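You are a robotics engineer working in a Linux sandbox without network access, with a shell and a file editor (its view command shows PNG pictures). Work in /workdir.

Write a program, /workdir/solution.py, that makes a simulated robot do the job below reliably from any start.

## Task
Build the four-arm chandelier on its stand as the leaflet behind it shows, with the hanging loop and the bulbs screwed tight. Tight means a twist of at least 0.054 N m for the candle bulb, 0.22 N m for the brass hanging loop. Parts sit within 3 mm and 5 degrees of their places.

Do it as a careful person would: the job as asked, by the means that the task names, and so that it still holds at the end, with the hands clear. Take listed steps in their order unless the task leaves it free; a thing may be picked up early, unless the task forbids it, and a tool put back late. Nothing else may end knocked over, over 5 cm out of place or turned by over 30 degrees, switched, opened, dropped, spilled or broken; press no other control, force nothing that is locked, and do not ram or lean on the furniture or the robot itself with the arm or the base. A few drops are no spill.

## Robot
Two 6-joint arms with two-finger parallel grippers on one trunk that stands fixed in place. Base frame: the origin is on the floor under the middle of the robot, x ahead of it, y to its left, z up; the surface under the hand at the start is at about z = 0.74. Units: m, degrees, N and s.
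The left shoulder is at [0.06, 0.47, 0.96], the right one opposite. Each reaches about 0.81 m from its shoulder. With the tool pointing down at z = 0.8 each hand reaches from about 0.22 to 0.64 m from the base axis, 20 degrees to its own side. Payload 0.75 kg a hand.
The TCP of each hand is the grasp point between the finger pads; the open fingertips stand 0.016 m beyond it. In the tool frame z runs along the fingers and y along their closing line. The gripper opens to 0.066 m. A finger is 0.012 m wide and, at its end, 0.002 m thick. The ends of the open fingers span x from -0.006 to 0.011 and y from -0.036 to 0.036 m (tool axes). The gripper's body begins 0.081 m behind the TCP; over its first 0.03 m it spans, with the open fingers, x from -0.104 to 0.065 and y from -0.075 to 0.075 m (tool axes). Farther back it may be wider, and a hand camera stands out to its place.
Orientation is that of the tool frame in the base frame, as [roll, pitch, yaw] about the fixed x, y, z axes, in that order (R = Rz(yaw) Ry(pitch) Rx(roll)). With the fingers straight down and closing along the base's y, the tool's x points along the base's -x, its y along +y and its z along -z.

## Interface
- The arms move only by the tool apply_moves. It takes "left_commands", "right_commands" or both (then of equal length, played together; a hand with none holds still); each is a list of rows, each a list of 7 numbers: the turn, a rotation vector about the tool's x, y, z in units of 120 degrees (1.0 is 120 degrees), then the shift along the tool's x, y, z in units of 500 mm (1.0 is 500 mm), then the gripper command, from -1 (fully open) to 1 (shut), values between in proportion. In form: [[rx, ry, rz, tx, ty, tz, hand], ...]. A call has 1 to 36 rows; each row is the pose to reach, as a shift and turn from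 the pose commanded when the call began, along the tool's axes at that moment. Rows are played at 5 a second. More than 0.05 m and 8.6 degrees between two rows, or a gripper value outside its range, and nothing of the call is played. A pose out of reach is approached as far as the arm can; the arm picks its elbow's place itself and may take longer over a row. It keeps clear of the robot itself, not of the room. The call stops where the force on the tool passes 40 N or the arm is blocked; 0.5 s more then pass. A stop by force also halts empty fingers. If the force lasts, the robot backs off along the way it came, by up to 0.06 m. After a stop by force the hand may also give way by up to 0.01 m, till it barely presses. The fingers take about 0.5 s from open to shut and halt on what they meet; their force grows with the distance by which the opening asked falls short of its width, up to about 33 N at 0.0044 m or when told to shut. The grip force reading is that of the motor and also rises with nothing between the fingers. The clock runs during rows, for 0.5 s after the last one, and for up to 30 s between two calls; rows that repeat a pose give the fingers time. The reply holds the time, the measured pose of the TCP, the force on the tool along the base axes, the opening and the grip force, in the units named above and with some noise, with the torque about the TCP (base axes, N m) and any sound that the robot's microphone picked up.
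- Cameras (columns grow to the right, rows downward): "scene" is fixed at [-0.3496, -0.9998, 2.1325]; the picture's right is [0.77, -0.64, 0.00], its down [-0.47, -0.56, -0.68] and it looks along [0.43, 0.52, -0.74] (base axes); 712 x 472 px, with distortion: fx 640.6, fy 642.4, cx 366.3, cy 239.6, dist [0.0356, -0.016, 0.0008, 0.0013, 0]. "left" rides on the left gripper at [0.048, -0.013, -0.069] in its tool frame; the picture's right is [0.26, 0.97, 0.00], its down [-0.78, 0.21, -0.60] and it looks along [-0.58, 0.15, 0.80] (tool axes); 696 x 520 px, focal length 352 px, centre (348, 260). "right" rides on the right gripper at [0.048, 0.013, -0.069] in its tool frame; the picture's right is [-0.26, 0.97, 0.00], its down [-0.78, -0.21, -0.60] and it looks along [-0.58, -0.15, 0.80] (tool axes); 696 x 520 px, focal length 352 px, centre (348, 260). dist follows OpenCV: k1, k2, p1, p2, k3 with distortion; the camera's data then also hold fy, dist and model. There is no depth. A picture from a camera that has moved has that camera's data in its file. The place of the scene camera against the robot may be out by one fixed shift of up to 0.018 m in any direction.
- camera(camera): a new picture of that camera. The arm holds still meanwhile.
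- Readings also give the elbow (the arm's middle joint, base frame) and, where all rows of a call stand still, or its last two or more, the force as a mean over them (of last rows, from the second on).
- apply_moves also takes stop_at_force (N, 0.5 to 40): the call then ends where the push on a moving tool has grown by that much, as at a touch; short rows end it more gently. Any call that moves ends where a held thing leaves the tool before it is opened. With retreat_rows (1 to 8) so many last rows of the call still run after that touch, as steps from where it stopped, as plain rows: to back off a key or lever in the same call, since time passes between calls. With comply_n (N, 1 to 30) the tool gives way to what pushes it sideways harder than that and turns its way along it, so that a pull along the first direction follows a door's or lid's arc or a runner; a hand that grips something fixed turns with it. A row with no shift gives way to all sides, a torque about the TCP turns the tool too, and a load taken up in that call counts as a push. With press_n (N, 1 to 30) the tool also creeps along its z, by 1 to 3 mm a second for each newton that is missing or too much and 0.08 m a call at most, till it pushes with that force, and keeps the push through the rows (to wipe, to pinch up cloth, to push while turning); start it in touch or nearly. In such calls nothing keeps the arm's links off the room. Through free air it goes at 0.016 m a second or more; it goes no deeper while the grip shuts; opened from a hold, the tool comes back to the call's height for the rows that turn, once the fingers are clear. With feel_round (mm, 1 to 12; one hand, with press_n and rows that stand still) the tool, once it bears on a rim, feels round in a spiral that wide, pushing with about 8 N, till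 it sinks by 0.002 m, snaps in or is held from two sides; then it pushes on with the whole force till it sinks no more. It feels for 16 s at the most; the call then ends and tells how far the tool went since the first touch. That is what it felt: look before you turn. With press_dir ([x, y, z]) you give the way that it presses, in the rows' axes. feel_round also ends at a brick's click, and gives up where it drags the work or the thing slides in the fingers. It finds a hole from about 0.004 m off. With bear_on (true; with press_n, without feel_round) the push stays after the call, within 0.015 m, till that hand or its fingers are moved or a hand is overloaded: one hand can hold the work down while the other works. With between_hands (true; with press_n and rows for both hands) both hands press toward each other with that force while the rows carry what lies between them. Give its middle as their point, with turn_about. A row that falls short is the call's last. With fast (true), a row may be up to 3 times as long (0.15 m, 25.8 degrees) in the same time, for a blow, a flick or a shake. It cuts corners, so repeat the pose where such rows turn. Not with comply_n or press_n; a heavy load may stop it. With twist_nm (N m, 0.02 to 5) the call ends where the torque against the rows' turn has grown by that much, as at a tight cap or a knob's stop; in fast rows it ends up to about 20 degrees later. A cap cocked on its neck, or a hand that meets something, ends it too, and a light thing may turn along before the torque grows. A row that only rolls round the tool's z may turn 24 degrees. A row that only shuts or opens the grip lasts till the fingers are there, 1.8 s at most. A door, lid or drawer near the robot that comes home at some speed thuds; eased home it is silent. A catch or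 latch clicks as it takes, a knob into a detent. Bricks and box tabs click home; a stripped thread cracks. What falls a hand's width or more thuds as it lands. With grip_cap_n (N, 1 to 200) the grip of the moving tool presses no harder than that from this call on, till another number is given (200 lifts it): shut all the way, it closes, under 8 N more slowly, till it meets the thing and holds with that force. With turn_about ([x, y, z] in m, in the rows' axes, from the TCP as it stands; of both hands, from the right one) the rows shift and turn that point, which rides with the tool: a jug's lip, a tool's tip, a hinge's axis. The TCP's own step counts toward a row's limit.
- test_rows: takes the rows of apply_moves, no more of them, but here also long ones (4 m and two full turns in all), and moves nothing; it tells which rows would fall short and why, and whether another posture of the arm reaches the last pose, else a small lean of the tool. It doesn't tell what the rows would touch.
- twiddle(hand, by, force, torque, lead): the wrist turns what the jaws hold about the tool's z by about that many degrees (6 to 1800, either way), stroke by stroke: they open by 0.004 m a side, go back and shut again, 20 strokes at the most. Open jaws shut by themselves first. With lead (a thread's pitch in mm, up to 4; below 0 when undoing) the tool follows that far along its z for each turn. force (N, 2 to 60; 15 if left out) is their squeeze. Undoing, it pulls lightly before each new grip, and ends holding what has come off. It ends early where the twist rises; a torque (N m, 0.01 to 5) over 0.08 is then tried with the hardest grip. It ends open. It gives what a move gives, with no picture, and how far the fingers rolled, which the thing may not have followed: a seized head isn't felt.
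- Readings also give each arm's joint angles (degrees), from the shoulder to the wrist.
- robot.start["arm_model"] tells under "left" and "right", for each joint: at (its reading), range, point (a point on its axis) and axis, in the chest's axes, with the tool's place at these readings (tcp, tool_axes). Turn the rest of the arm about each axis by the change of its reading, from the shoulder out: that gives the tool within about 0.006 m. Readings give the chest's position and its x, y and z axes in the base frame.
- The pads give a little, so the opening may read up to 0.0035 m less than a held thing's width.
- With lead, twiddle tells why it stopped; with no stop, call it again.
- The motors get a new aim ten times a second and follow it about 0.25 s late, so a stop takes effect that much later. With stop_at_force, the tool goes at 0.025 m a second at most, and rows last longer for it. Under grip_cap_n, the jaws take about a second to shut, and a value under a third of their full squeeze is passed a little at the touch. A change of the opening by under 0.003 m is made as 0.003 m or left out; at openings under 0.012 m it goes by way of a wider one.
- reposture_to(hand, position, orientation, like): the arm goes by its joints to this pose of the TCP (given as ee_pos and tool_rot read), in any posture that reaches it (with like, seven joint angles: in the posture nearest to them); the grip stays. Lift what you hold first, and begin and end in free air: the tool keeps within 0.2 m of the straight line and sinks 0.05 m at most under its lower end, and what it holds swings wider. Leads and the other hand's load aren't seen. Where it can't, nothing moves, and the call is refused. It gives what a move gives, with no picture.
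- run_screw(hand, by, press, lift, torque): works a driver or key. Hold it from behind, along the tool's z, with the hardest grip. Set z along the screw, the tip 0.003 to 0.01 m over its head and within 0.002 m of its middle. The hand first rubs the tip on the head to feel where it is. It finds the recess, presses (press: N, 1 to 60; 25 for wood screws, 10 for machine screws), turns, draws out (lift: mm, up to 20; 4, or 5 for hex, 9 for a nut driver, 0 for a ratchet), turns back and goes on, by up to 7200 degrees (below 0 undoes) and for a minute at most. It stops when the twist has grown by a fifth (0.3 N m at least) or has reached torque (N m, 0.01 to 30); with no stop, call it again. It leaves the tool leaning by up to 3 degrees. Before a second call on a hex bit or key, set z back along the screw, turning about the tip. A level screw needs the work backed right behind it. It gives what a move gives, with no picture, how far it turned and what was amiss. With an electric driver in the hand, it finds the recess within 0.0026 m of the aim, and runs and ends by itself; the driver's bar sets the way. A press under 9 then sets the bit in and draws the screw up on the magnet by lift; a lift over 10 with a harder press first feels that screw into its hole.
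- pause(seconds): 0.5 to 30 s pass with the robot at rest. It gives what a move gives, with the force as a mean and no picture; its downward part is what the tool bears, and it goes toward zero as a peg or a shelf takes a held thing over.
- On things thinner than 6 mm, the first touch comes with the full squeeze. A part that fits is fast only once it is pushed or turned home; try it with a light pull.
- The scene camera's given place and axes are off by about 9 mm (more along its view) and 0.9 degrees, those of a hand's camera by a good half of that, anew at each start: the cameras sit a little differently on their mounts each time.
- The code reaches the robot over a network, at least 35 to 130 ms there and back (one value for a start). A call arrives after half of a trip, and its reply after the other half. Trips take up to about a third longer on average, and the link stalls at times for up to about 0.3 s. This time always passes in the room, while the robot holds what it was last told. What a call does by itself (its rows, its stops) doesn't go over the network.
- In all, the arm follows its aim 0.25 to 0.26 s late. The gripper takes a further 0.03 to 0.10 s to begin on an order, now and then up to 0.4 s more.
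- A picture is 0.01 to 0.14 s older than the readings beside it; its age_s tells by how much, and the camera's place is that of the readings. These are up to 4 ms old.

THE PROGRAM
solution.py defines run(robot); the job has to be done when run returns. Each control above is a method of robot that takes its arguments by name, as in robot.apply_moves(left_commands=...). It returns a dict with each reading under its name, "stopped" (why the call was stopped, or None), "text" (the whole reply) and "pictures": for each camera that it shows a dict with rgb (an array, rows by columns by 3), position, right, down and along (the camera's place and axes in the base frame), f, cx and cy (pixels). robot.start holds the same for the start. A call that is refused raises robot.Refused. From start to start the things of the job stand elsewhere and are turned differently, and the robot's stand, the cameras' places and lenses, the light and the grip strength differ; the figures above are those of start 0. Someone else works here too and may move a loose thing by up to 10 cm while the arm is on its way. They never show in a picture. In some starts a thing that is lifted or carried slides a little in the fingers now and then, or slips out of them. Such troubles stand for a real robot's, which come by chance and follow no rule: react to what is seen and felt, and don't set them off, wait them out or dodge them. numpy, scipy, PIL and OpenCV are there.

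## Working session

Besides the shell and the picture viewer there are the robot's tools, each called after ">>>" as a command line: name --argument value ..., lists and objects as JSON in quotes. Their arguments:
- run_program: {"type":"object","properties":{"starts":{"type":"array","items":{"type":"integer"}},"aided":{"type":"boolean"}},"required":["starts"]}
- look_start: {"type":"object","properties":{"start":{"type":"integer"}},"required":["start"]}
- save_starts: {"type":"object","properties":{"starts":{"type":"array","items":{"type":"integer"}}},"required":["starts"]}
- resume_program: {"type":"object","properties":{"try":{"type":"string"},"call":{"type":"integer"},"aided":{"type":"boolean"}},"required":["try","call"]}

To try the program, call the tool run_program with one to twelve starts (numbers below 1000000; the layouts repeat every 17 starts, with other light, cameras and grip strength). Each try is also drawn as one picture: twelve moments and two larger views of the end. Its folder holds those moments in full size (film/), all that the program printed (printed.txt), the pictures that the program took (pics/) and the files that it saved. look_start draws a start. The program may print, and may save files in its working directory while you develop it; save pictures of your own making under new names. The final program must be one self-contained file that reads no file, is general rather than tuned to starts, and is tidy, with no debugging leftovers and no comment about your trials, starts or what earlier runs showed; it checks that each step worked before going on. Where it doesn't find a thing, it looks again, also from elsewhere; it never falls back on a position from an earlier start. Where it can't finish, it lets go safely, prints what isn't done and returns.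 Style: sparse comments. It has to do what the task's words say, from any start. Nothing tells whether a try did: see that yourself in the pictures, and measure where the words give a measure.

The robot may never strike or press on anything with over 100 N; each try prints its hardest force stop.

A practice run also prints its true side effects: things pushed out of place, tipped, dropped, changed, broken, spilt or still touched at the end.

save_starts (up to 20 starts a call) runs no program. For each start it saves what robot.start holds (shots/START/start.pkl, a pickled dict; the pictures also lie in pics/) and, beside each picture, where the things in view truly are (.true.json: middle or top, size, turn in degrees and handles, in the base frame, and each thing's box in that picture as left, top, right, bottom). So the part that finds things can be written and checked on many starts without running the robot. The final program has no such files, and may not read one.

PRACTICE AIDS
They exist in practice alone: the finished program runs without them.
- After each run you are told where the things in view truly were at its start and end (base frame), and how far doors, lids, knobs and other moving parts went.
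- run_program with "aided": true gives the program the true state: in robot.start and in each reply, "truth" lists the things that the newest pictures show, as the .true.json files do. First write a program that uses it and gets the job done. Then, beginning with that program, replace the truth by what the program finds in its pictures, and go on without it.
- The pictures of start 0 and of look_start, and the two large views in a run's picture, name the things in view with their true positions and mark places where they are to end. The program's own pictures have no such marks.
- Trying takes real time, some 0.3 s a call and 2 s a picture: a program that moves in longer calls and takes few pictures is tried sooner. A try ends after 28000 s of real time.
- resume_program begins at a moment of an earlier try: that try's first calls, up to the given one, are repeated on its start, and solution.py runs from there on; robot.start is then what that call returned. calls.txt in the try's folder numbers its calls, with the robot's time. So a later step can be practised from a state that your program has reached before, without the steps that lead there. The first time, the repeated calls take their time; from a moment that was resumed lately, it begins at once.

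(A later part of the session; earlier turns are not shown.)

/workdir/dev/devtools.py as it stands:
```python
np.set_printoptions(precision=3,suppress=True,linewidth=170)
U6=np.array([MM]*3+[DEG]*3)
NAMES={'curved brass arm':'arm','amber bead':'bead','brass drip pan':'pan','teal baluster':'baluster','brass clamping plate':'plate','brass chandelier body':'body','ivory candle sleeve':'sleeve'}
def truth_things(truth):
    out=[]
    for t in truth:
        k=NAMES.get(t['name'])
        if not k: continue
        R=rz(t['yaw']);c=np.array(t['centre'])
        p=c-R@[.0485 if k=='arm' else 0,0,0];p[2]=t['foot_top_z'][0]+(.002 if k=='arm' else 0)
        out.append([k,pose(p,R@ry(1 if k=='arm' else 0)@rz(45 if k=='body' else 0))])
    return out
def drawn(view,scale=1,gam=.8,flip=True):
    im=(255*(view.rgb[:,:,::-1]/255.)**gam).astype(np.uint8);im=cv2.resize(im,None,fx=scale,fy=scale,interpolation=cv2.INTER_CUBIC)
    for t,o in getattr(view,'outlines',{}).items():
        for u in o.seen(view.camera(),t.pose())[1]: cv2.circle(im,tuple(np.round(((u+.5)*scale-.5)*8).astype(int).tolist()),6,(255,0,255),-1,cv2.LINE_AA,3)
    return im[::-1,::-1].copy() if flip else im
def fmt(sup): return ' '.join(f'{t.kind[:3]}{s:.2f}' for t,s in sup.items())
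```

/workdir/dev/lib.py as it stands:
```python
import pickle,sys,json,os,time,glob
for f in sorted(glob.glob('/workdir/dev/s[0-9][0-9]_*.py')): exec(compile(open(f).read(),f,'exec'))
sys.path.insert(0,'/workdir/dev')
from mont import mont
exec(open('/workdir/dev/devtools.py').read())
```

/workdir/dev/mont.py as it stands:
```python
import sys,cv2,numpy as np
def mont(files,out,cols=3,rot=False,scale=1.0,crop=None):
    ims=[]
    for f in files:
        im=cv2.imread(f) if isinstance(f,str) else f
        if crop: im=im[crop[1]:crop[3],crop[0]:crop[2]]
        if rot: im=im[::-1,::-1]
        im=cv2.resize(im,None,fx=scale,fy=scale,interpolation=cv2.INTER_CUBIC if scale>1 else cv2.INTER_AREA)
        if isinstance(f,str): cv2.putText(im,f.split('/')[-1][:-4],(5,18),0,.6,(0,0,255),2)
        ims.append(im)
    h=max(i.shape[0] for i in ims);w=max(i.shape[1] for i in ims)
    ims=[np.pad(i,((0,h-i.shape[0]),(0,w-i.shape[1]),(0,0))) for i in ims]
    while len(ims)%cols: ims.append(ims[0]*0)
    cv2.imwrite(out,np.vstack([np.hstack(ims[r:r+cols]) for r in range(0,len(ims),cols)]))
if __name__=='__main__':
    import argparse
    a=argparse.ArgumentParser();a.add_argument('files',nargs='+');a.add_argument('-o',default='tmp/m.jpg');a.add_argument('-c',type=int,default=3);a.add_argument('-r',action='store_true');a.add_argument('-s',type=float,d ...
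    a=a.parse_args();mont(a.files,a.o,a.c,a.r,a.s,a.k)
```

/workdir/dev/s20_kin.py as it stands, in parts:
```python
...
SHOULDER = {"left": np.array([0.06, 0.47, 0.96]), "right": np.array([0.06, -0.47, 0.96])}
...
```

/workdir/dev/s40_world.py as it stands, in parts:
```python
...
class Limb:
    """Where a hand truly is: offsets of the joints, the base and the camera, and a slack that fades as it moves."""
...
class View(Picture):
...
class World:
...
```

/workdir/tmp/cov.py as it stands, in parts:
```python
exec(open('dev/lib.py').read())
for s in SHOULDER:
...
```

>>> run_program --starts '[0,1,2,3,4,5,6,7,9,13,14,15]' --aided true

```text
start 0: the program ran to its end; ended at 54 s after 29 calls; force stops 0; side effects: none; picture: runs/021_start0/film.png
truly, at the start (base frame, m): brass chandelier body middle [0.365, -0.016, 0.848], turned -28.0 degrees; curved brass arm middle [0.331, 0.257, 0.793], turned -90.0 degrees; brass drip pan middle [0.3, -0.258, 0.759], turned -111.0 degrees; ivory candle sleeve middle [0.447, -0.297, 0.772], turned -80.0 degrees; curved brass arm middle [0.406, 0.257, 0.793], turned -90.0 degrees; brass drip pan middle [0.405, -0.24, 0.759], turned -90.0 degrees; ivory candle sleeve middle [0.589, -0.323, 0.772], turned -104.0 degrees; curved brass arm middle [0.481, 0.257, 0.793], turned -90.0 degrees; brass drip pan middle [0.48, -0.24, 0.759], turned -90.0 degrees; ivory candle sleeve middle [0.43, -0.47, 0.76], turned -177.0 degrees; curved brass arm middle [0.554, 0.257, 0.793], turned -90.0 degrees; brass drip pan middle [0.556, -0.024, 0.759], turned 109.0 degrees; ivory candle sleeve middle [0.583, -0.466, 0.76], turned -61.0 degrees; brass clamping plate middle [0.33, 0.13, 0.758], turned -90.0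 degrees; teal baluster middle [0.405, 0.13, 0.778], turned -90.0 degrees; amber bead middle [0.441, -0.172, 0.767], turned -51.0 degrees
truly, at the end (base frame, m): brass chandelier body middle [0.365, -0.016, 0.848], turned -28.0 degrees; curved brass arm middle [0.331, 0.257, 0.793], turned -90.0 degrees; brass drip pan middle [0.3, -0.258, 0.759], turned -111.0 degrees; ivory candle sleeve middle [0.447, -0.297, 0.772], turned -80.0 degrees; curved brass arm middle [0.406, 0.257, 0.793], turned -90.0 degrees; brass drip pan middle [0.405, -0.24, 0.759], turned -90.0 degrees; ivory candle sleeve middle [0.589, -0.323, 0.772], turned -104.0 degrees; curved brass arm middle [0.481, 0.257, 0.793], turned -90.0 degrees; brass drip pan middle [0.48, -0.24, 0.759], turned -90.0 degrees; ivory candle sleeve middle [0.43, -0.47, 0.76], turned -177.0 degrees; curved brass arm middle [0.554, 0.257, 0.793], turned -90.0 degrees; brass drip pan middle [0.556, -0.024, 0.759], turned 109.0 degrees; ivory candle sleeve middle [0.583, -0.466, 0.76], turned -61.0 degrees; brass clamping plate middle [0.33, 0.13, 0.758], turned -90.0 degrees; teal baluster middle [0.405, 0.13, 0.778], turned -90.0 degrees; candle bulb middle [0.33, -0.39, 0.8], turned -90.0 degrees

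start 1: the program ran to its end; ended at 53 s after 29 calls; force stops 0; side effects: none; picture: runs/021_start1/film.png
truly, at the start (base frame, m): brass chandelier body middle [0.495, -0.105, 0.848], turned -90.0 degrees; curved brass arm middle [0.331, 0.207, 0.793], turned -90.0 degrees; brass drip pan middle [0.324, -0.135, 0.759], turned -108.0 degrees; ivory candle sleeve middle [0.364, -0.384, 0.772], turned 65.0 degrees; curved brass arm middle [0.406, 0.207, 0.793], turned -90.0 degrees; brass drip pan middle [0.378, -0.232, 0.759], turned -30.0 degrees; ivory candle sleeve middle [0.59, -0.376, 0.772], turned -71.0 degrees; curved brass arm middle [0.488, 0.191, 0.793], turned 83.0 degrees; brass drip pan middle [0.48, -0.29, 0.759], turned -90.0 degrees; ivory candle sleeve middle [0.48, -0.37, 0.772], turned -90.0 degrees; curved brass arm middle [0.554, 0.207, 0.793], turned -90.0 degrees; brass drip pan middle [0.558, -0.25, 0.759], turned 16.0 degrees; ivory candle sleeve middle [0.423, -0.517, 0.76], turned -96.0 degrees; brass clamping plate middle [0.33, 0.08, 0.758], turned -90.0 degrees; teal baluster middle [0.303, -0.012, 0.778], turned -64.0 degrees; amber bead middle [0.48, 0.08, 0.767], turned -90.0 degrees
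truly, at the end (base frame, m): brass chandelier body middle [0.495, -0.105, 0.848], turned -90.0 degrees; curved brass arm middle [0.331, 0.207, 0.793], turned -90.0 degrees; brass drip pan middle [0.324, -0.135, 0.759], turned -108.0 degrees; ivory candle sleeve middle [0.364, -0.384, 0.772], turned 65.0 degrees; curved brass arm middle [0.406, 0.207, 0.793], turned -90.0 degrees; brass drip pan middle [0.378, -0.232, 0.759], turned -30.0 degrees; ivory candle sleeve middle [0.59, -0.376, 0.772], turned -71.0 degrees; curved brass arm middle [0.488, 0.191, 0.793], turned 83.0 degrees; brass drip pan middle [0.48, -0.29, 0.759], turned -90.0 degrees; ivory candle sleeve middle [0.48, -0.37, 0.772], turned -90.0 degrees; curved brass arm middle [0.554, 0.207, 0.793], turned -90.0 degrees; brass drip pan middle [0.558, -0.25, 0.759], turned 16.0 degrees; ivory candle sleeve middle [0.423, -0.517, 0.76], turned -96.0 degrees; brass clamping plate middle [0.33, 0.08, 0.758], turned -90.0 degrees; teal baluster middle [0.303, -0.012, 0.778], turned -64.0 degrees; amber bead middle [0.48, 0.08, 0.767], turned -90.0 degrees

start 2: the program ran to its end; ended at 55 s after 29 calls; force stops 0; side effects: none; picture: runs/021_start2/film.png
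truly, at the start (base frame, m): brass chandelier body middle [0.586, -0.065, 0.848], turned -142.0 degrees; curved brass arm middle [0.431, 0.257, 0.793], turned -90.0 degrees; brass drip pan middle [0.391, -0.165, 0.759], turned -151.0 degrees; ivory candle sleeve middle [0.632, -0.342, 0.772], turned 95.0 degrees; curved brass arm middle [0.506, 0.257, 0.793], turned -90.0 degrees; brass drip pan middle [0.394, -0.474, 0.747], turned -56.0 degrees; ivory candle sleeve middle [0.684, -0.476, 0.753], turned -175.0 degrees; curved brass arm middle [0.581, 0.257, 0.793], turned -90.0 degrees; brass drip pan middle [0.58, -0.24, 0.759], turned -90.0 degrees; ivory candle sleeve middle [0.684, -0.321, 0.772], turned -59.0 degrees; curved brass arm middle [0.654, 0.257, 0.793], turned -90.0 degrees; brass drip pan middle [0.677, -0.254, 0.759], turned 2.0 degrees; ivory candle sleeve middle [0.598, -0.476, 0.753], turned 0.0 degrees; brass clamping plate middle [0.407, 0.105, 0.758], turned 112.0 degrees; teal baluster middle [0.505, 0.13, 0.778], turned -90.0 degrees; amber bead middle [0.594, 0.107, 0.767], turned -68.0 degrees
truly, at the end (base frame, m): brass chandelier body middle [0.586, -0.065, 0.848], turned -142.0 degrees; curved brass arm middle [0.431, 0.257, 0.793], turned -90.0 degrees; brass drip pan middle [0.391, -0.165, 0.759], turned -151.0 degrees; ivory candle sleeve middle [0.632, -0.342, 0.772], turned 95.0 degrees; curved brass arm middle [0.506, 0.257, 0.793], turned -90.0 degrees; brass drip pan middle [0.394, -0.474, 0.747], turned -56.0 degrees; ivory candle sleeve middle [0.684, -0.476, 0.753], turned -175.0 degrees; curved brass arm middle [0.581, 0.257, 0.793], turned -90.0 degrees; brass drip pan middle [0.58, -0.24, 0.759], turned -90.0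 degrees; ivory candle sleeve middle [0.684, -0.321, 0.772], turned -59.0 degrees; curved brass arm middle [0.654, 0.257, 0.793], turned -90.0 degrees; brass drip pan middle [0.677, -0.254, 0.759], turned 2.0 degrees; ivory candle sleeve middle [0.598, -0.476, 0.753], turned 0.0 degrees; brass clamping plate middle [0.407, 0.105, 0.758], turned 112.0 degrees; teal baluster middle [0.505, 0.13, 0.778], turned -90.0 degrees; candle bulb middle [0.43, -0.39, 0.8], turned -90.0 degrees

start 3: the program ran to its end; ended at 56 s after 29 calls; force stops 0; side effects: none; picture: runs/021_start3/film.png
truly, at the start (base frame, m): brass chandelier body middle [0.495, -0.055, 0.848], turned -90.0 degrees; curved brass arm middle [0.331, 0.257, 0.793], turned -90.0 degrees; brass drip pan middle [0.32, 0.028, 0.759], turned -25.0 degrees; ivory candle sleeve middle [0.356, -0.327, 0.772], turned -151.0 degrees; curved brass arm middle [0.406, 0.257, 0.793], turned -90.0 degrees; brass drip pan middle [0.461, -0.475, 0.747], turned -136.0 degrees; ivory candle sleeve middle [0.463, -0.298, 0.772], turned 97.0 degrees; curved brass arm middle [0.481, 0.257, 0.793], turned -90.0 degrees; brass drip pan middle [0.441, -0.185, 0.759], turned 50.0 degrees; ivory candle sleeve middle [0.304, -0.32, 0.772], turned -130.0 degrees; curved brass arm middle [0.552, 0.259, 0.793], turned -66.0 degrees; brass drip pan middle [0.581, -0.221, 0.759], turned 44.0 degrees; ivory candle sleeve middle [0.665, -0.386, 0.754], turned -130.0 degrees; brass clamping plate middle [0.33, 0.13, 0.758], turned -90.0 degrees; teal baluster middle [0.352, -0.139, 0.778], turned 147.0 degrees; amber bead middle [0.49, 0.076, 0.767], turned -48.0 degrees
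truly, at the end (base frame, m): brass chandelier body middle [0.495, -0.055, 0.848], turned -90.0 degrees; curved brass arm middle [0.331, 0.257, 0.793], turned -90.0 degrees; brass drip pan middle [0.32, 0.028, 0.759], turned -25.0 degrees; ivory candle sleeve middle [0.356, -0.327, 0.772], turned -151.0 degrees; curved brass arm middle [0.406, 0.257, 0.793], turned -90.0 degrees; brass drip pan middle [0.461, -0.475, 0.747], turned -136.0 degrees; ivory candle sleeve middle [0.463, -0.298, 0.772], turned 97.0 degrees; curved brass arm middle [0.481, 0.257, 0.793], turned -90.0 degrees; brass drip pan middle [0.441, -0.185, 0.759], turned 50.0 degrees; ivory candle sleeve middle [0.304, -0.32, 0.772], turned -130.0 degrees; curved brass arm middle [0.552, 0.259, 0.793], turned -66.0 degrees; brass drip pan middle [0.581, -0.221, 0.759], turned 44.0 degrees; ivory candle sleeve middle [0.665, -0.386, 0.754], turned -130.0 degrees; brass clamping plate middle [0.33, 0.13, 0.758], turned -90.0 degrees; teal baluster middle [0.352, -0.139, 0.778], turned 147.0 degrees; candle bulb middle [0.33, -0.39, 0.8], turned -90.0 degrees

start 4: the program ran to its end; ended at 54 s after 29 calls; force stops 0; side effects: none; picture: runs/021_start4/film.png
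truly, at the start (base frame, m): brass chandelier body middle [0.495, -0.055, 0.848], turned -90.0 degrees; curved brass arm middle [0.331, 0.257, 0.793], turned -90.0 degrees; brass drip pan middle [0.303, -0.236, 0.759], turned -149.0 degrees; ivory candle sleeve middle [0.291, -0.475, 0.753], turned 167.0 degrees; curved brass arm middle [0.406, 0.257, 0.793], turned -90.0 degrees; brass drip pan middle [0.317, 0.005, 0.759], turned -33.0 degrees; ivory candle sleeve middle [0.593, -0.322, 0.772], turned -100.0 degrees; curved brass arm middle [0.481, 0.257, 0.793], turned -90.0 degrees; brass drip pan middle [0.278, -0.145, 0.756], turned 59.0 degrees; ivory candle sleeve middle [0.456, -0.313, 0.772], turned -107.0 degrees; curved brass arm middle [0.554, 0.257, 0.793], turned -90.0 degrees; brass drip pan middle [0.594, -0.243, 0.759], turned 51.0 degrees; ivory candle sleeve middle [0.506, -0.462, 0.76], turned -15.0 degrees; brass clamping plate middle [0.288, 0.089, 0.758], turned -105.0 degrees; teal baluster middle [0.48, 0.13, 0.778], turned 147.0 degrees; amber bead middle [0.343, -0.071, 0.767], turned -111.0 degrees
truly, at the end (base frame, m): brass chandelier body middle [0.495, -0.055, 0.848], turned -90.0 degrees; curved brass arm middle [0.331, 0.257, 0.793], turned -90.0 degrees; brass drip pan middle [0.303, -0.236, 0.759], turned -149.0 degrees; ivory candle sleeve middle [0.291, -0.475, 0.753], turned 167.0 degrees; curved brass arm middle [0.406, 0.257, 0.793], turned -90.0 degrees; brass drip pan middle [0.317, 0.005, 0.759], turned -33.0 degrees; ivory candle sleeve middle [0.593, -0.322, 0.772], turned -100.0 degrees; curved brass arm middle [0.481, 0.257, 0.793], turned -90.0 degrees; brass drip pan middle [0.278, -0.145, 0.756], turned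 59.0 degrees; ivory candle sleeve middle [0.456, -0.313, 0.772], turned -107.0 degrees; curved brass arm middle [0.554, 0.257, 0.793], turned -90.0 degrees; brass drip pan middle [0.594, -0.243, 0.759], turned 51.0 degrees; ivory candle sleeve middle [0.506, -0.462, 0.76], turned -15.0 degrees; brass clamping plate middle [0.288, 0.089, 0.758], turned -105.0 degrees; teal baluster middle [0.48, 0.13, 0.778], turned 147.0 degrees; amber bead middle [0.343, -0.071, 0.767], turned -111.0 degrees

start 5: the program ran to its end; ended at 55 s after 29 calls; force stops 0; side effects: none; picture: runs/021_start5/film.png
truly, at the start (base frame, m): brass chandelier body middle [0.488, -0.07, 0.848], turned 161.0 degrees; curved brass arm middle [0.318, 0.249, 0.793], turned 113.0 degrees; brass drip pan middle [0.287, -0.476, 0.747], turned 152.0 degrees; ivory candle sleeve middle [0.342, -0.299, 0.772], turned -142.0 degrees; curved brass arm middle [0.406, 0.257, 0.793], turned -90.0 degrees; brass drip pan middle [0.405, -0.24, 0.759], turned -90.0 degrees; ivory candle sleeve middle [0.405, -0.32, 0.772], turned -90.0 degrees; curved brass arm middle [0.481, 0.257, 0.793], turned -90.0 degrees; brass drip pan middle [0.48, -0.24, 0.759], turned -90.0 degrees; ivory candle sleeve middle [0.506, -0.46, 0.76], turned 47.0 degrees; curved brass arm middle [0.554, 0.257, 0.793], turned -90.0 degrees; brass drip pan middle [0.576, -0.238, 0.759], turned 50.0 degrees; ivory candle sleeve middle [0.637, -0.337, 0.753], turned 90.0 degrees; brass clamping plate middle [0.347, -0.051, 0.758], turned 169.0 degrees; teal baluster middle [0.332, -0.13, 0.778], turned -88.0 degrees; amber bead middle [0.346, 0.058, 0.767], turned -103.0 degrees
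truly, at the end (base frame, m): brass chandelier body middle [0.488, -0.07, 0.848], turned 161.0 degrees; curved brass arm middle [0.318, 0.249, 0.793], turned 113.0 degrees; brass drip pan middle [0.287, -0.476, 0.747], turned 152.0 degrees; ivory candle sleeve middle [0.342, -0.299, 0.772], turned -142.0 degrees; curved brass arm middle [0.406, 0.257, 0.793], turned -90.0 degrees; brass drip pan middle [0.405, -0.24, 0.759], turned -90.0 degrees; ivory candle sleeve middle [0.405, -0.32, 0.772], turned -90.0 degrees; curved brass arm middle [0.481, 0.257, 0.793], turned -90.0 degrees; brass drip pan middle [0.48, -0.24, 0.759], turned -90.0 degrees; ivory candle sleeve middle [0.506, -0.46, 0.76], turned 47.0 degrees; curved brass arm middle [0.554, 0.257, 0.793], turned -90.0 degrees; brass drip pan middle [0.576, -0.238, 0.759], turned 50.0 degrees; ivory candle sleeve middle [0.637, -0.337, 0.753], turned 90.0 degrees; brass clamping plate middle [0.347, -0.051, 0.758], turned 169.0 degrees; teal baluster middle [0.332, -0.13, 0.778], turned -88.0 degrees; amber bead middle [0.346, 0.058, 0.767], turned -103.0 degrees

start 6: the program ran to its end; ended at 55 s after 29 calls; force stops 0; side effects: none; picture: runs/021_start6/film.png
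truly, at the start (base frame, m): brass chandelier body middle [0.483, -0.081, 0.848], turned 76.0 degrees; curved brass arm middle [0.331, 0.207, 0.793], turned -90.0 degrees; brass drip pan middle [0.299, -0.271, 0.759], turned -121.0 degrees; ivory candle sleeve middle [0.345, -0.537, 0.754], turned -1.0 degrees; curved brass arm middle [0.406, 0.207, 0.793], turned -90.0 degrees; brass drip pan middle [0.326, -0.09, 0.759], turned -112.0 degrees; ivory candle sleeve middle [0.36, -0.384, 0.772], turned -164.0 degrees; curved brass arm middle [0.481, 0.207, 0.793], turned -90.0 degrees; brass drip pan middle [0.441, -0.297, 0.759], turned 119.0 degrees; ivory candle sleeve middle [0.531, -0.518, 0.76], turned 18.0 degrees; curved brass arm middle [0.554, 0.207, 0.793], turned -90.0 degrees; brass drip pan middle [0.568, -0.236, 0.759], turned -80.0 degrees; ivory candle sleeve middle [0.542, -0.337, 0.772], turned -84.0 degrees; brass clamping plate middle [0.276, -0.174, 0.755], turned 82.0 degrees; teal baluster middle [0.343, 0.011, 0.778], turned -79.0 degrees; amber bead middle [0.48, 0.08, 0.767], turned -90.0 degrees
truly, at the end (base frame, m): brass chandelier body middle [0.483, -0.081, 0.848], turned 76.0 degrees; curved brass arm middle [0.331, 0.207, 0.793], turned -90.0 degrees; brass drip pan middle [0.299, -0.271, 0.759], turned -121.0 degrees; ivory candle sleeve middle [0.345, -0.537, 0.754], turned -1.0 degrees; curved brass arm middle [0.406, 0.207, 0.793], turned -90.0 degrees; brass drip pan middle [0.326, -0.09, 0.759], turned -112.0 degrees; ivory candle sleeve middle [0.36, -0.384, 0.772], turned -164.0 degrees; curved brass arm middle [0.481, 0.207, 0.793], turned -90.0 degrees; brass drip pan middle [0.441, -0.297, 0.759], turned 119.0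 degrees; ivory candle sleeve middle [0.531, -0.518, 0.76], turned 18.0 degrees; curved brass arm middle [0.554, 0.207, 0.793], turned -90.0 degrees; brass drip pan middle [0.568, -0.236, 0.759], turned -80.0 degrees; ivory candle sleeve middle [0.542, -0.337, 0.772], turned -84.0 degrees; brass clamping plate middle [0.276, -0.174, 0.755], turned 82.0 degrees; teal baluster middle [0.343, 0.011, 0.778], turned -79.0 degrees; amber bead middle [0.48, 0.08, 0.767], turned -90.0 degrees

start 7: the program ran to its end; ended at 56 s after 29 calls; force stops 0; side effects: none; picture: runs/021_start7/film.png
truly, at the start (base frame, m): brass chandelier body middle [0.495, -0.055, 0.848], turned -90.0 degrees; curved brass arm middle [0.293, 0.232, 0.789], turned 62.0 degrees; brass drip pan middle [0.323, -0.215, 0.759], turned -84.0 degrees; ivory candle sleeve middle [0.634, -0.342, 0.753], turned -91.0 degrees; curved brass arm middle [0.421, 0.258, 0.793], turned -109.0 degrees; brass drip pan middle [0.442, -0.239, 0.759], turned -36.0 degrees; ivory candle sleeve middle [0.547, -0.47, 0.753], turned 1.0 degrees; curved brass arm middle [0.481, 0.257, 0.793], turned -90.0 degrees; brass drip pan middle [0.362, -0.049, 0.759], turned 120.0 degrees; ivory candle sleeve middle [0.44, -0.475, 0.753], turned -179.0 degrees; curved brass arm middle [0.554, 0.257, 0.793], turned -90.0 degrees; brass drip pan middle [0.573, -0.174, 0.759], turned -96.0 degrees; ivory candle sleeve middle [0.48, -0.32, 0.772], turned 39.0 degrees; brass clamping plate middle [0.278, 0.042, 0.755], turned 172.0 degrees; teal baluster middle [0.377, 0.135, 0.778], turned -88.0 degrees; amber bead middle [0.289, -0.108, 0.767], turned 63.0 degrees
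truly, at the end (base frame, m): brass chandelier body middle [0.495, -0.055, 0.848], turned -90.0 degrees; curved brass arm middle [0.293, 0.232, 0.789], turned 62.0 degrees; brass drip pan middle [0.323, -0.215, 0.759], turned -84.0 degrees; ivory candle sleeve middle [0.634, -0.342, 0.753], turned -91.0 degrees; curved brass arm middle [0.421, 0.258, 0.793], turned -109.0 degrees; brass drip pan middle [0.442, -0.239, 0.759], turned -36.0 degrees; ivory candle sleeve middle [0.547, -0.47, 0.753], turned 1.0 degrees; curved brass arm middle [0.481, 0.257, 0.793], turned -90.0 degrees; ivory candle sleeve middle [0.44, -0.475, 0.753], turned -179.0 degrees; curved brass arm middle [0.554, 0.257, 0.793], turned -90.0 degrees; brass drip pan middle [0.573, -0.174, 0.759], turned -96.0 degrees; ivory candle sleeve middle [0.48, -0.32, 0.772], turned 39.0 degrees; brass clamping plate middle [0.278, 0.042, 0.755], turned 172.0 degrees; teal baluster middle [0.377, 0.135, 0.778], turned -88.0 degrees; amber bead middle [0.289, -0.108, 0.767], turned 63.0 degrees; candle bulb middle [0.33, -0.39, 0.8], turned -90.0 degrees

start 9: the program ran to its end; ended at 54 s after 29 calls; force stops 0; side effects: none; picture: runs/021_start9/film.png
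truly, at the start (base frame, m): brass chandelier body middle [0.594, -0.048, 0.848], turned -89.0 degrees; curved brass arm middle [0.427, 0.263, 0.793], turned -89.0 degrees; brass drip pan middle [0.417, -0.171, 0.759], turned 146.0 degrees; ivory candle sleeve middle [0.634, -0.333, 0.772], turned 36.0 degrees; curved brass arm middle [0.51, 0.241, 0.793], turned 115.0 degrees; brass drip pan middle [0.439, -0.255, 0.759], turned 74.0 degrees; ivory candle sleeve middle [0.439, -0.454, 0.76], turned 86.0 degrees; curved brass arm middle [0.577, 0.264, 0.793], turned -89.0 degrees; brass drip pan middle [0.581, -0.233, 0.759], turned -89.0 degrees; ivory candle sleeve middle [0.648, -0.451, 0.76], turned -174.0 degrees; curved brass arm middle [0.65, 0.265, 0.793], turned -89.0 degrees; brass drip pan middle [0.672, -0.179, 0.759], turned -98.0 degrees; ivory candle sleeve middle [0.544, -0.478, 0.753], turned -177.0 degrees; brass clamping plate middle [0.376, 0.066, 0.756], turned 99.0 degrees; teal baluster middle [0.4, -0.029, 0.778], turned 22.0 degrees; amber bead middle [0.596, 0.12, 0.767], turned -176.0 degrees
truly, at the end (base frame, m): brass chandelier body middle [0.594, -0.048, 0.848], turned -89.0 degrees; curved brass arm middle [0.427, 0.263, 0.793], turned -89.0 degrees; ivory candle sleeve middle [0.634, -0.333, 0.772], turned 36.0 degrees; curved brass arm middle [0.51, 0.241, 0.793], turned 115.0 degrees; brass drip pan middle [0.439, -0.255, 0.759], turned 74.0 degrees; ivory candle sleeve middle [0.439, -0.454, 0.76], turned 86.0 degrees; curved brass arm middle [0.577, 0.264, 0.793], turned -89.0 degrees; brass drip pan middle [0.581, -0.233, 0.759], turned -89.0 degrees; ivory candle sleeve middle [0.648, -0.451, 0.76], turned -174.0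 degrees; curved brass arm middle [0.65, 0.265, 0.793], turned -89.0 degrees; brass drip pan middle [0.672, -0.179, 0.759], turned -98.0 degrees; ivory candle sleeve middle [0.544, -0.478, 0.753], turned -177.0 degrees; brass clamping plate middle [0.376, 0.066, 0.756], turned 99.0 degrees; teal baluster middle [0.4, -0.029, 0.778], turned 22.0 degrees; amber bead middle [0.596, 0.12, 0.767], turned -176.0 degrees; candle bulb middle [0.432, -0.384, 0.8], turned -89.0 degrees

start 13: the program ran to its end; ended at 54 s after 29 calls; force stops 0; side effects: none; picture: runs/021_start13/film.png
truly, at the start (base frame, m): brass chandelier body middle [0.49, -0.053, 0.848], turned -90.0 degrees; curved brass arm middle [0.328, 0.261, 0.793], turned -90.0 degrees; brass drip pan middle [0.287, -0.026, 0.759], turned -138.0 degrees; ivory candle sleeve middle [0.624, -0.366, 0.754], turned -88.0 degrees; curved brass arm middle [0.403, 0.26, 0.793], turned -90.0 degrees; brass drip pan middle [0.328, -0.234, 0.759], turned 122.0 degrees; ivory candle sleeve middle [0.398, -0.317, 0.772], turned -90.0 degrees; curved brass arm middle [0.478, 0.259, 0.793], turned -90.0 degrees; brass drip pan middle [0.298, -0.113, 0.759], turned -80.0 degrees; ivory candle sleeve middle [0.475, -0.438, 0.772], turned -52.0 degrees; curved brass arm middle [0.552, 0.259, 0.793], turned -90.0 degrees; brass drip pan middle [0.584, -0.205, 0.759], turned -11.0 degrees; ivory candle sleeve middle [0.582, -0.437, 0.772], turned -75.0 degrees; brass clamping plate middle [0.278, 0.111, 0.757], turned 2.0 degrees; teal baluster middle [0.357, 0.113, 0.778], turned 106.0 degrees; amber bead middle [0.483, 0.061, 0.767], turned -1.0 degrees
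truly, at the end (base frame, m): brass chandelier body middle [0.49, -0.053, 0.848], turned -90.0 degrees; curved brass arm middle [0.328, 0.261, 0.793], turned -90.0 degrees; brass drip pan middle [0.287, -0.026, 0.759], turned -138.0 degrees; ivory candle sleeve middle [0.624, -0.366, 0.754], turned -88.0 degrees; curved brass arm middle [0.403, 0.26, 0.793], turned -90.0 degrees; brass drip pan middle [0.328, -0.234, 0.759], turned 122.0 degrees; ivory candle sleeve middle [0.398, -0.317, 0.772], turned -90.0 degrees; curved brass arm middle [0.478, 0.259, 0.793], turned -90.0 degrees; brass drip pan middle [0.298, -0.113, 0.759], turned -80.0 degrees; ivory candle sleeve middle [0.475, -0.438, 0.772], turned -52.0 degrees; curved brass arm middle [0.552, 0.259, 0.793], turned -90.0 degrees; brass drip pan middle [0.584, -0.205, 0.759], turned -11.0 degrees; ivory candle sleeve middle [0.582, -0.437, 0.772], turned -75.0 degrees; brass clamping plate middle [0.278, 0.111, 0.757], turned 2.0 degrees; teal baluster middle [0.357, 0.113, 0.778], turned 106.0 degrees; amber bead middle [0.483, 0.061, 0.767], turned -1.0 degrees

start 14: the program ran to its end; ended at 56 s after 29 calls; force stops 0; side effects: none; picture: runs/021_start14/film.png
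truly, at the start (base frame, m): brass chandelier body middle [0.495, -0.055, 0.848], turned -90.0 degrees; curved brass arm middle [0.331, 0.257, 0.793], turned -90.0 degrees; brass drip pan middle [0.286, -0.128, 0.759], turned 54.0 degrees; ivory candle sleeve middle [0.637, -0.372, 0.753], turned 88.0 degrees; curved brass arm middle [0.406, 0.257, 0.793], turned -90.0 degrees; brass drip pan middle [0.494, -0.489, 0.747], turned 92.0 degrees; ivory candle sleeve middle [0.404, -0.464, 0.76], turned 62.0 degrees; curved brass arm middle [0.481, 0.257, 0.793], turned -90.0 degrees; brass drip pan middle [0.385, -0.179, 0.759], turned -170.0 degrees; ivory candle sleeve middle [0.304, -0.496, 0.753], turned -176.0 degrees; curved brass arm middle [0.554, 0.257, 0.793], turned -90.0 degrees; brass drip pan middle [0.601, -0.193, 0.759], turned 8.0 degrees; ivory candle sleeve middle [0.288, -0.292, 0.772], turned 150.0 degrees; brass clamping plate middle [0.279, 0.084, 0.756], turned -171.0 degrees; teal baluster middle [0.366, 0.078, 0.778], turned -129.0 degrees; amber bead middle [0.496, 0.064, 0.767], turned -33.0 degrees
truly, at the end (base frame, m): brass chandelier body middle [0.495, -0.055, 0.848], turned -90.0 degrees; curved brass arm middle [0.331, 0.257, 0.793], turned -90.0 degrees; brass drip pan middle [0.286, -0.128, 0.759], turned 54.0 degrees; ivory candle sleeve middle [0.637, -0.372, 0.753], turned 88.0 degrees; curved brass arm middle [0.406, 0.257, 0.793], turned -90.0 degrees; brass drip pan middle [0.494, -0.489, 0.747], turned 92.0 degrees; ivory candle sleeve middle [0.404, -0.464, 0.76], turned 62.0 degrees; curved brass arm middle [0.481, 0.257, 0.793], turned -90.0 degrees; brass drip pan middle [0.385, -0.179, 0.759], turned -170.0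 degrees; ivory candle sleeve middle [0.304, -0.496, 0.753], turned -176.0 degrees; curved brass arm middle [0.554, 0.257, 0.793], turned -90.0 degrees; brass drip pan middle [0.601, -0.193, 0.759], turned 8.0 degrees; ivory candle sleeve middle [0.288, -0.292, 0.772], turned 150.0 degrees; brass clamping plate middle [0.279, 0.084, 0.756], turned -171.0 degrees; teal baluster middle [0.366, 0.078, 0.778], turned -129.0 degrees; amber bead middle [0.496, 0.064, 0.767], turned -33.0 degrees

start 15: the program ran to its end; ended at 54 s after 29 calls; force stops 0; side effects: none; picture: runs/021_start15/film.png
truly, at the start (base frame, m): brass chandelier body middle [0.499, -0.022, 0.848], turned 2.0 degrees; curved brass arm middle [0.301, 0.24, 0.789], turned 48.0 degrees; brass drip pan middle [0.336, -0.124, 0.759], turned 29.0 degrees; ivory candle sleeve middle [0.507, -0.466, 0.76], turned 83.0 degrees; curved brass arm middle [0.406, 0.257, 0.793], turned -90.0 degrees; brass drip pan middle [0.405, -0.24, 0.759], turned -90.0 degrees; ivory candle sleeve middle [0.412, -0.437, 0.772], turned -170.0 degrees; curved brass arm middle [0.481, 0.257, 0.793], turned -90.0 degrees; brass drip pan middle [0.48, -0.24, 0.759], turned -90.0 degrees; ivory candle sleeve middle [0.287, -0.312, 0.772], turned 22.0 degrees; curved brass arm middle [0.554, 0.257, 0.793], turned -90.0 degrees; brass drip pan middle [0.563, -0.188, 0.759], turned -56.0 degrees; ivory candle sleeve middle [0.563, -0.437, 0.772], turned -159.0 degrees; brass clamping plate middle [0.339, 0.089, 0.758], turned -54.0 degrees; teal baluster middle [0.317, -0.043, 0.778], turned 109.0 degrees; amber bead middle [0.48, 0.13, 0.767], turned -90.0 degrees
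truly, at the end (base frame, m): brass chandelier body middle [0.499, -0.022, 0.848], turned 2.0 degrees; curved brass arm middle [0.301, 0.24, 0.789], turned 48.0 degrees; brass drip pan middle [0.336, -0.124, 0.759], turned 29.0 degrees; ivory candle sleeve middle [0.507, -0.466, 0.76], turned 83.0 degrees; curved brass arm middle [0.406, 0.257, 0.793], turned -90.0 degrees; brass drip pan middle [0.405, -0.24, 0.759], turned -90.0 degrees; ivory candle sleeve middle [0.412, -0.437, 0.772], turned -170.0 degrees; curved brass arm middle [0.481, 0.257, 0.793], turned -90.0 degrees; brass drip pan middle [0.48, -0.24, 0.759], turned -90.0 degrees; ivory candle sleeve middle [0.287, -0.312, 0.772], turned 22.0 degrees; curved brass arm middle [0.554, 0.257, 0.793], turned -90.0 degrees; brass drip pan middle [0.563, -0.188, 0.759], turned -56.0 degrees; ivory candle sleeve middle [0.563, -0.437, 0.772], turned -159.0 degrees; brass clamping plate middle [0.339, 0.089, 0.758], turned -54.0 degrees; teal baluster middle [0.317, -0.043, 0.778], turned 109.0 degrees; amber bead middle [0.48, 0.13, 0.767], turned -90.0 degrees
```

```bash
ls /workdir/runs
```

```text
002_start1
003_start0
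004_start0
005_start0
006_start1
006_start2
006_start3
007_start1
008_start16
009_start0
010_start0
011_start0
012_start0
013_start0
014_start0
015_start0
016_start0
017_start0
018_start0
019_start0
020_start0
021_start0
021_start1
021_start13
021_start14
021_start15
021_start2
021_start3
021_start4
021_start5
021_start6
021_start7
021_start9
```

```bash
cd /workdir; python dev/mont.py $(ls runs/021_start7/pics/0[0-9][1-9]_{left,right}.png runs/021_start7/pics/0[1-9]0_{left,right}.png 2>/dev/null | sort) -c 4 -s 0.68 -r
```

```text
(no output)
```

View /workdir/tmp/m.jpg

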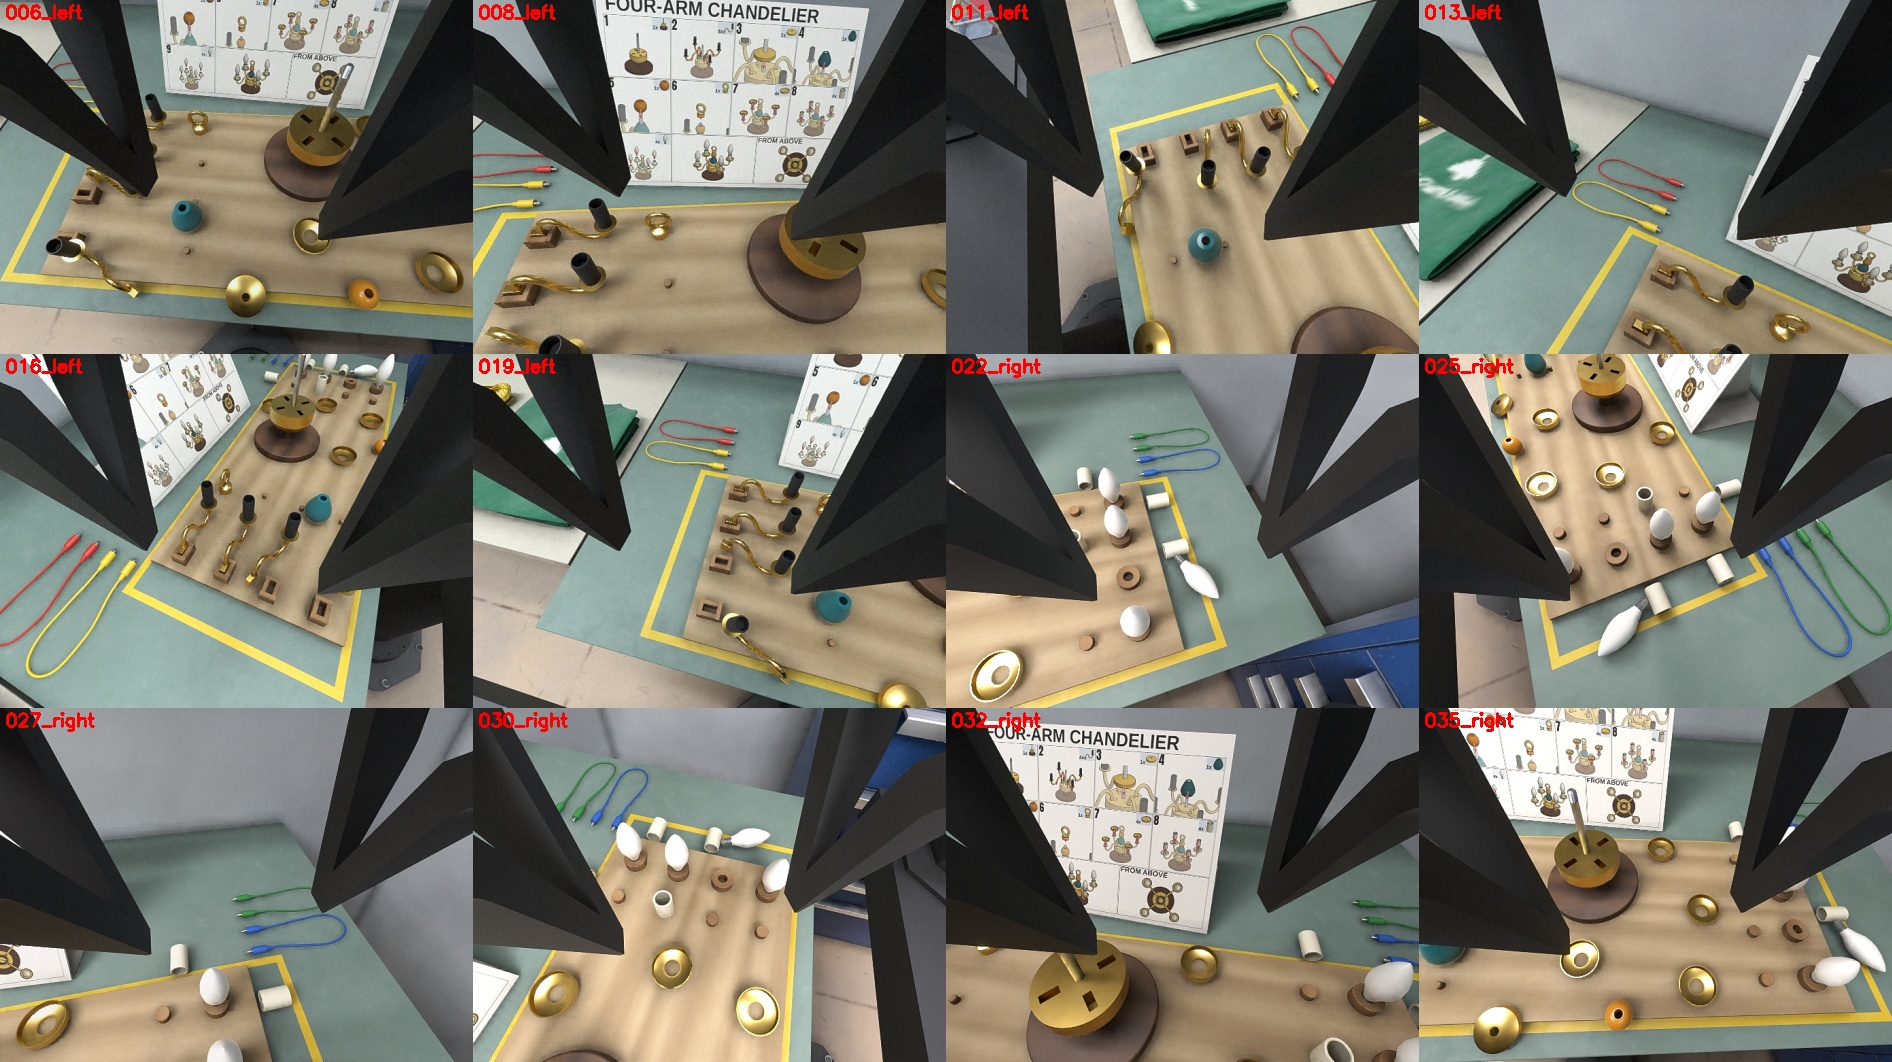

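```bash
cd /workdir; python - <<'E'
exec(open('dev/lib.py').read())
ims=[]
for s in (0,1,2,3,4,5,6,9,13,14,15):
    F=sorted(glob.glob(f'runs/021_start{s}/pics/*.png'));F=[f for f in F if '000_' not in f]
    for f,c in((F[4],(120,60,560,500)),(F[7],(120,60,560,500))):
        im=cv2.imread(f)[::-1,::-1][c[1]:c[3],c[0]:c[2]].copy();cv2.putText(im,str(s),(5,30),0,1,(0,0,255),2);ims.append(im)
mont(ims,'tmp/m.jpg',6,scale=.72)
E
```

```text
(no output)
```

View /workdir/tmp/m.jpg

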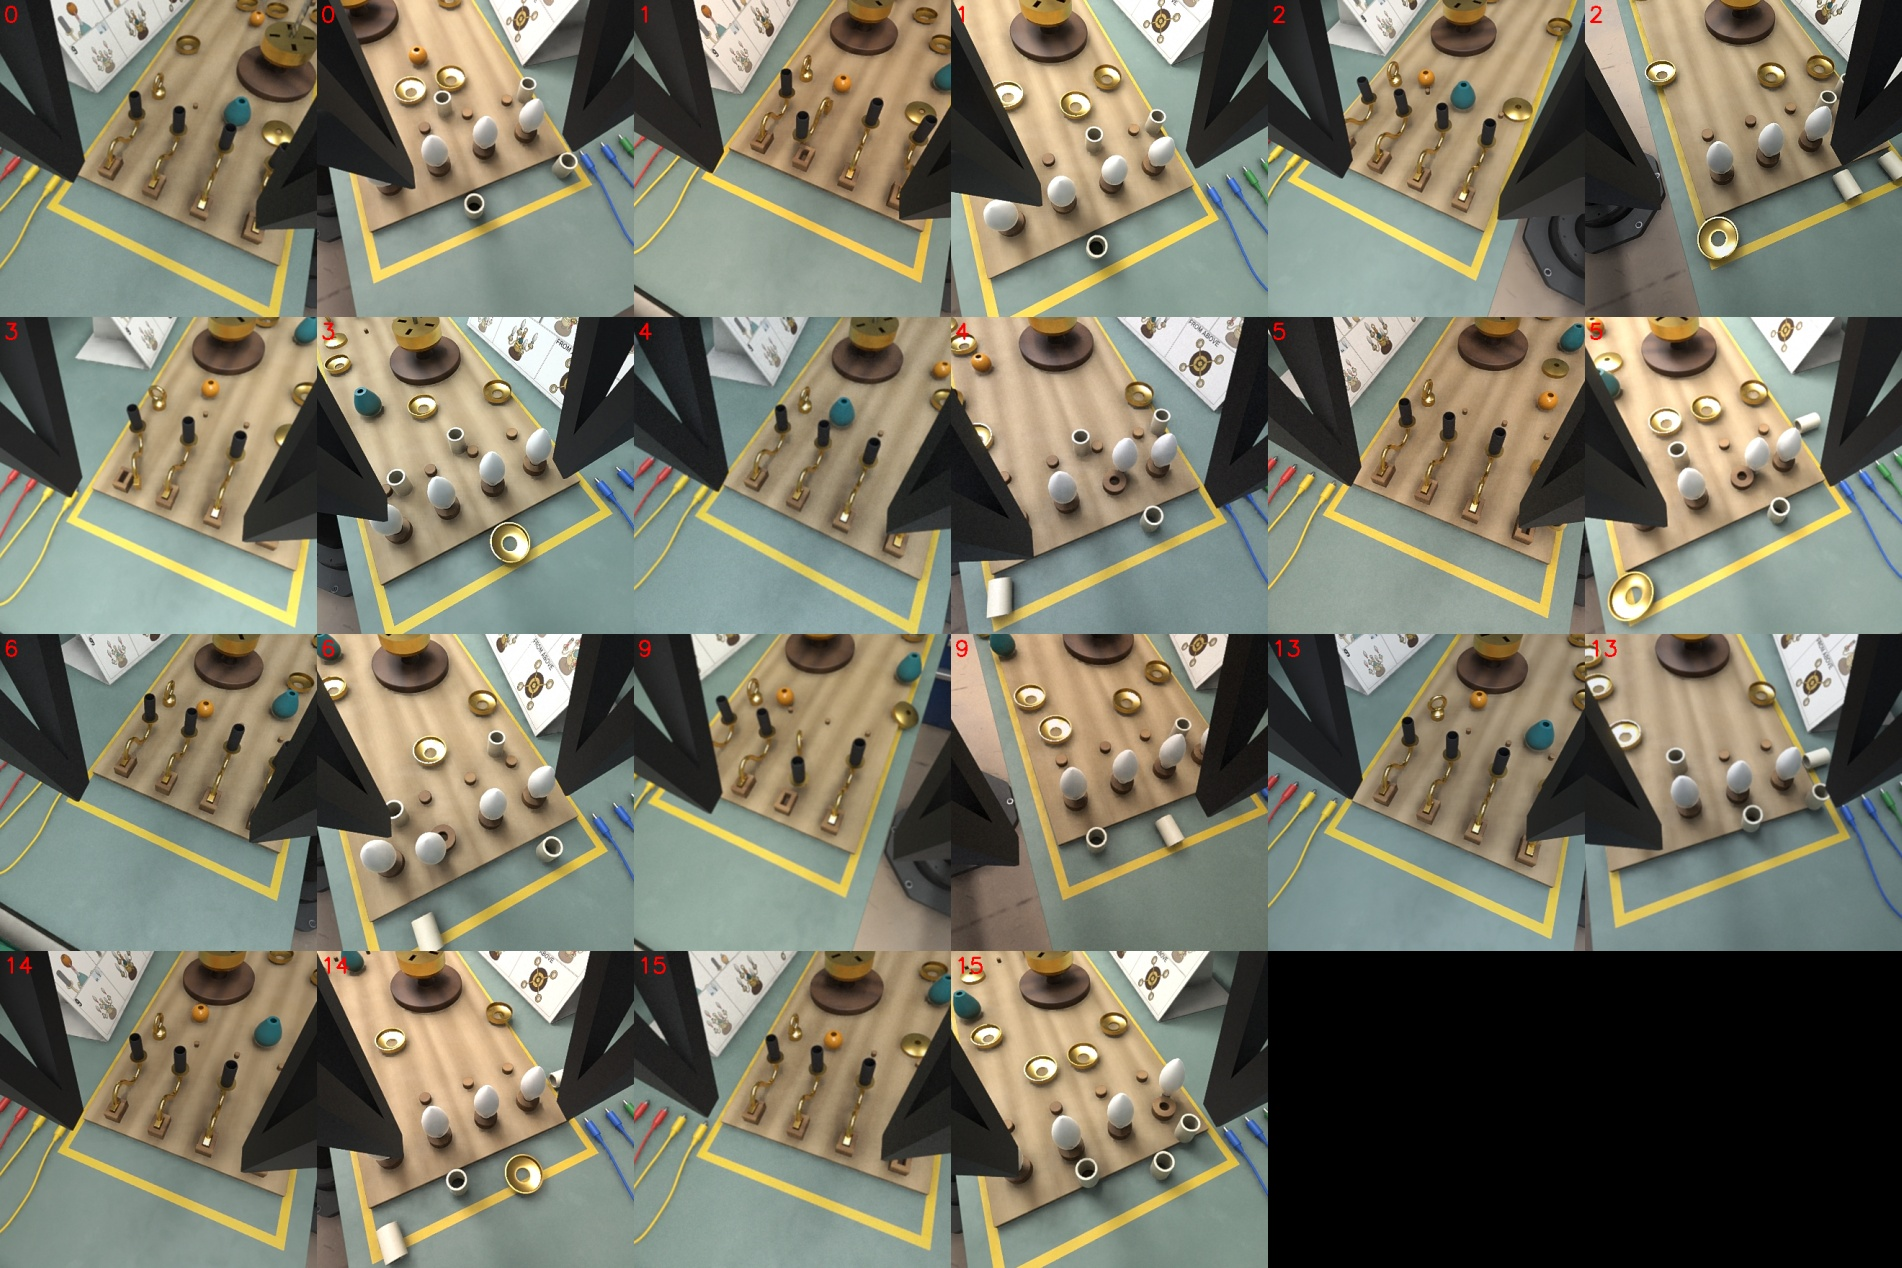

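```bash
cd /workdir; cat >> dev/devtools.py <<'E'
def load_views(path,H):
    import pickle
    L=pickle.load(open(path,'rb'));V=[]
    for n,kw,r in L:
        if n=='camera' and kw['camera'] in H:
            s=kw['camera'];p=dict(r['pictures'][s]);p['rgb']=cv2.imdecode(p['rgb'],1);V.append(View(H[s],p))
        elif 'left_width' in r:
            for s in H:H[s].width=r[s+'_width']
    return V,L[0][2]
E
cat > tmp/col.py <<'E'
exec(open('dev/lib.py').read())
ims=[]
for s in (2,4,7,9):
    W=World();H={k:Limb(W.belief,k) for k in SHOULDER};V,st=load_views(f'runs/021_start{s}/log.pkl',H)
    for v in (V[0],V[7]):
        c=np.log(cv2.GaussianBlur(v.rgb.astype(np.float32),(0,0),1.2)+8)
        a=c[...,0]-c[...,1];b=c[...,1]-c[...,2]
        Hh=np.histogram2d(b.ravel(),a.ravel(),bins=260,range=[[-.4,1.6],[-.8,1.2]])[0]
        im=cv2.applyColorMap((np.log1p(Hh)*32).clip(0,255).astype(np.uint8),cv2.COLORMAP_JET)[::-1];im=cv2.resize(im,(460,460))
        for t in np.arange(-.8,1.3,.2): cv2.putText(im,f'{t:.1f}',(int((t+.8)*230)-10,455),0,.35,(255,255,255),1)
        for t in np.arange(-.4,1.7,.2): cv2.putText(im,f'{t:.1f}',(0,460-int((t+.4)*230)+3),0,.35,(255,255,255),1)
        ims.append(im)
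mont(ims,'tmp/m.jpg',4)
E
python tmp/col.py
```

```text
(no output)
```

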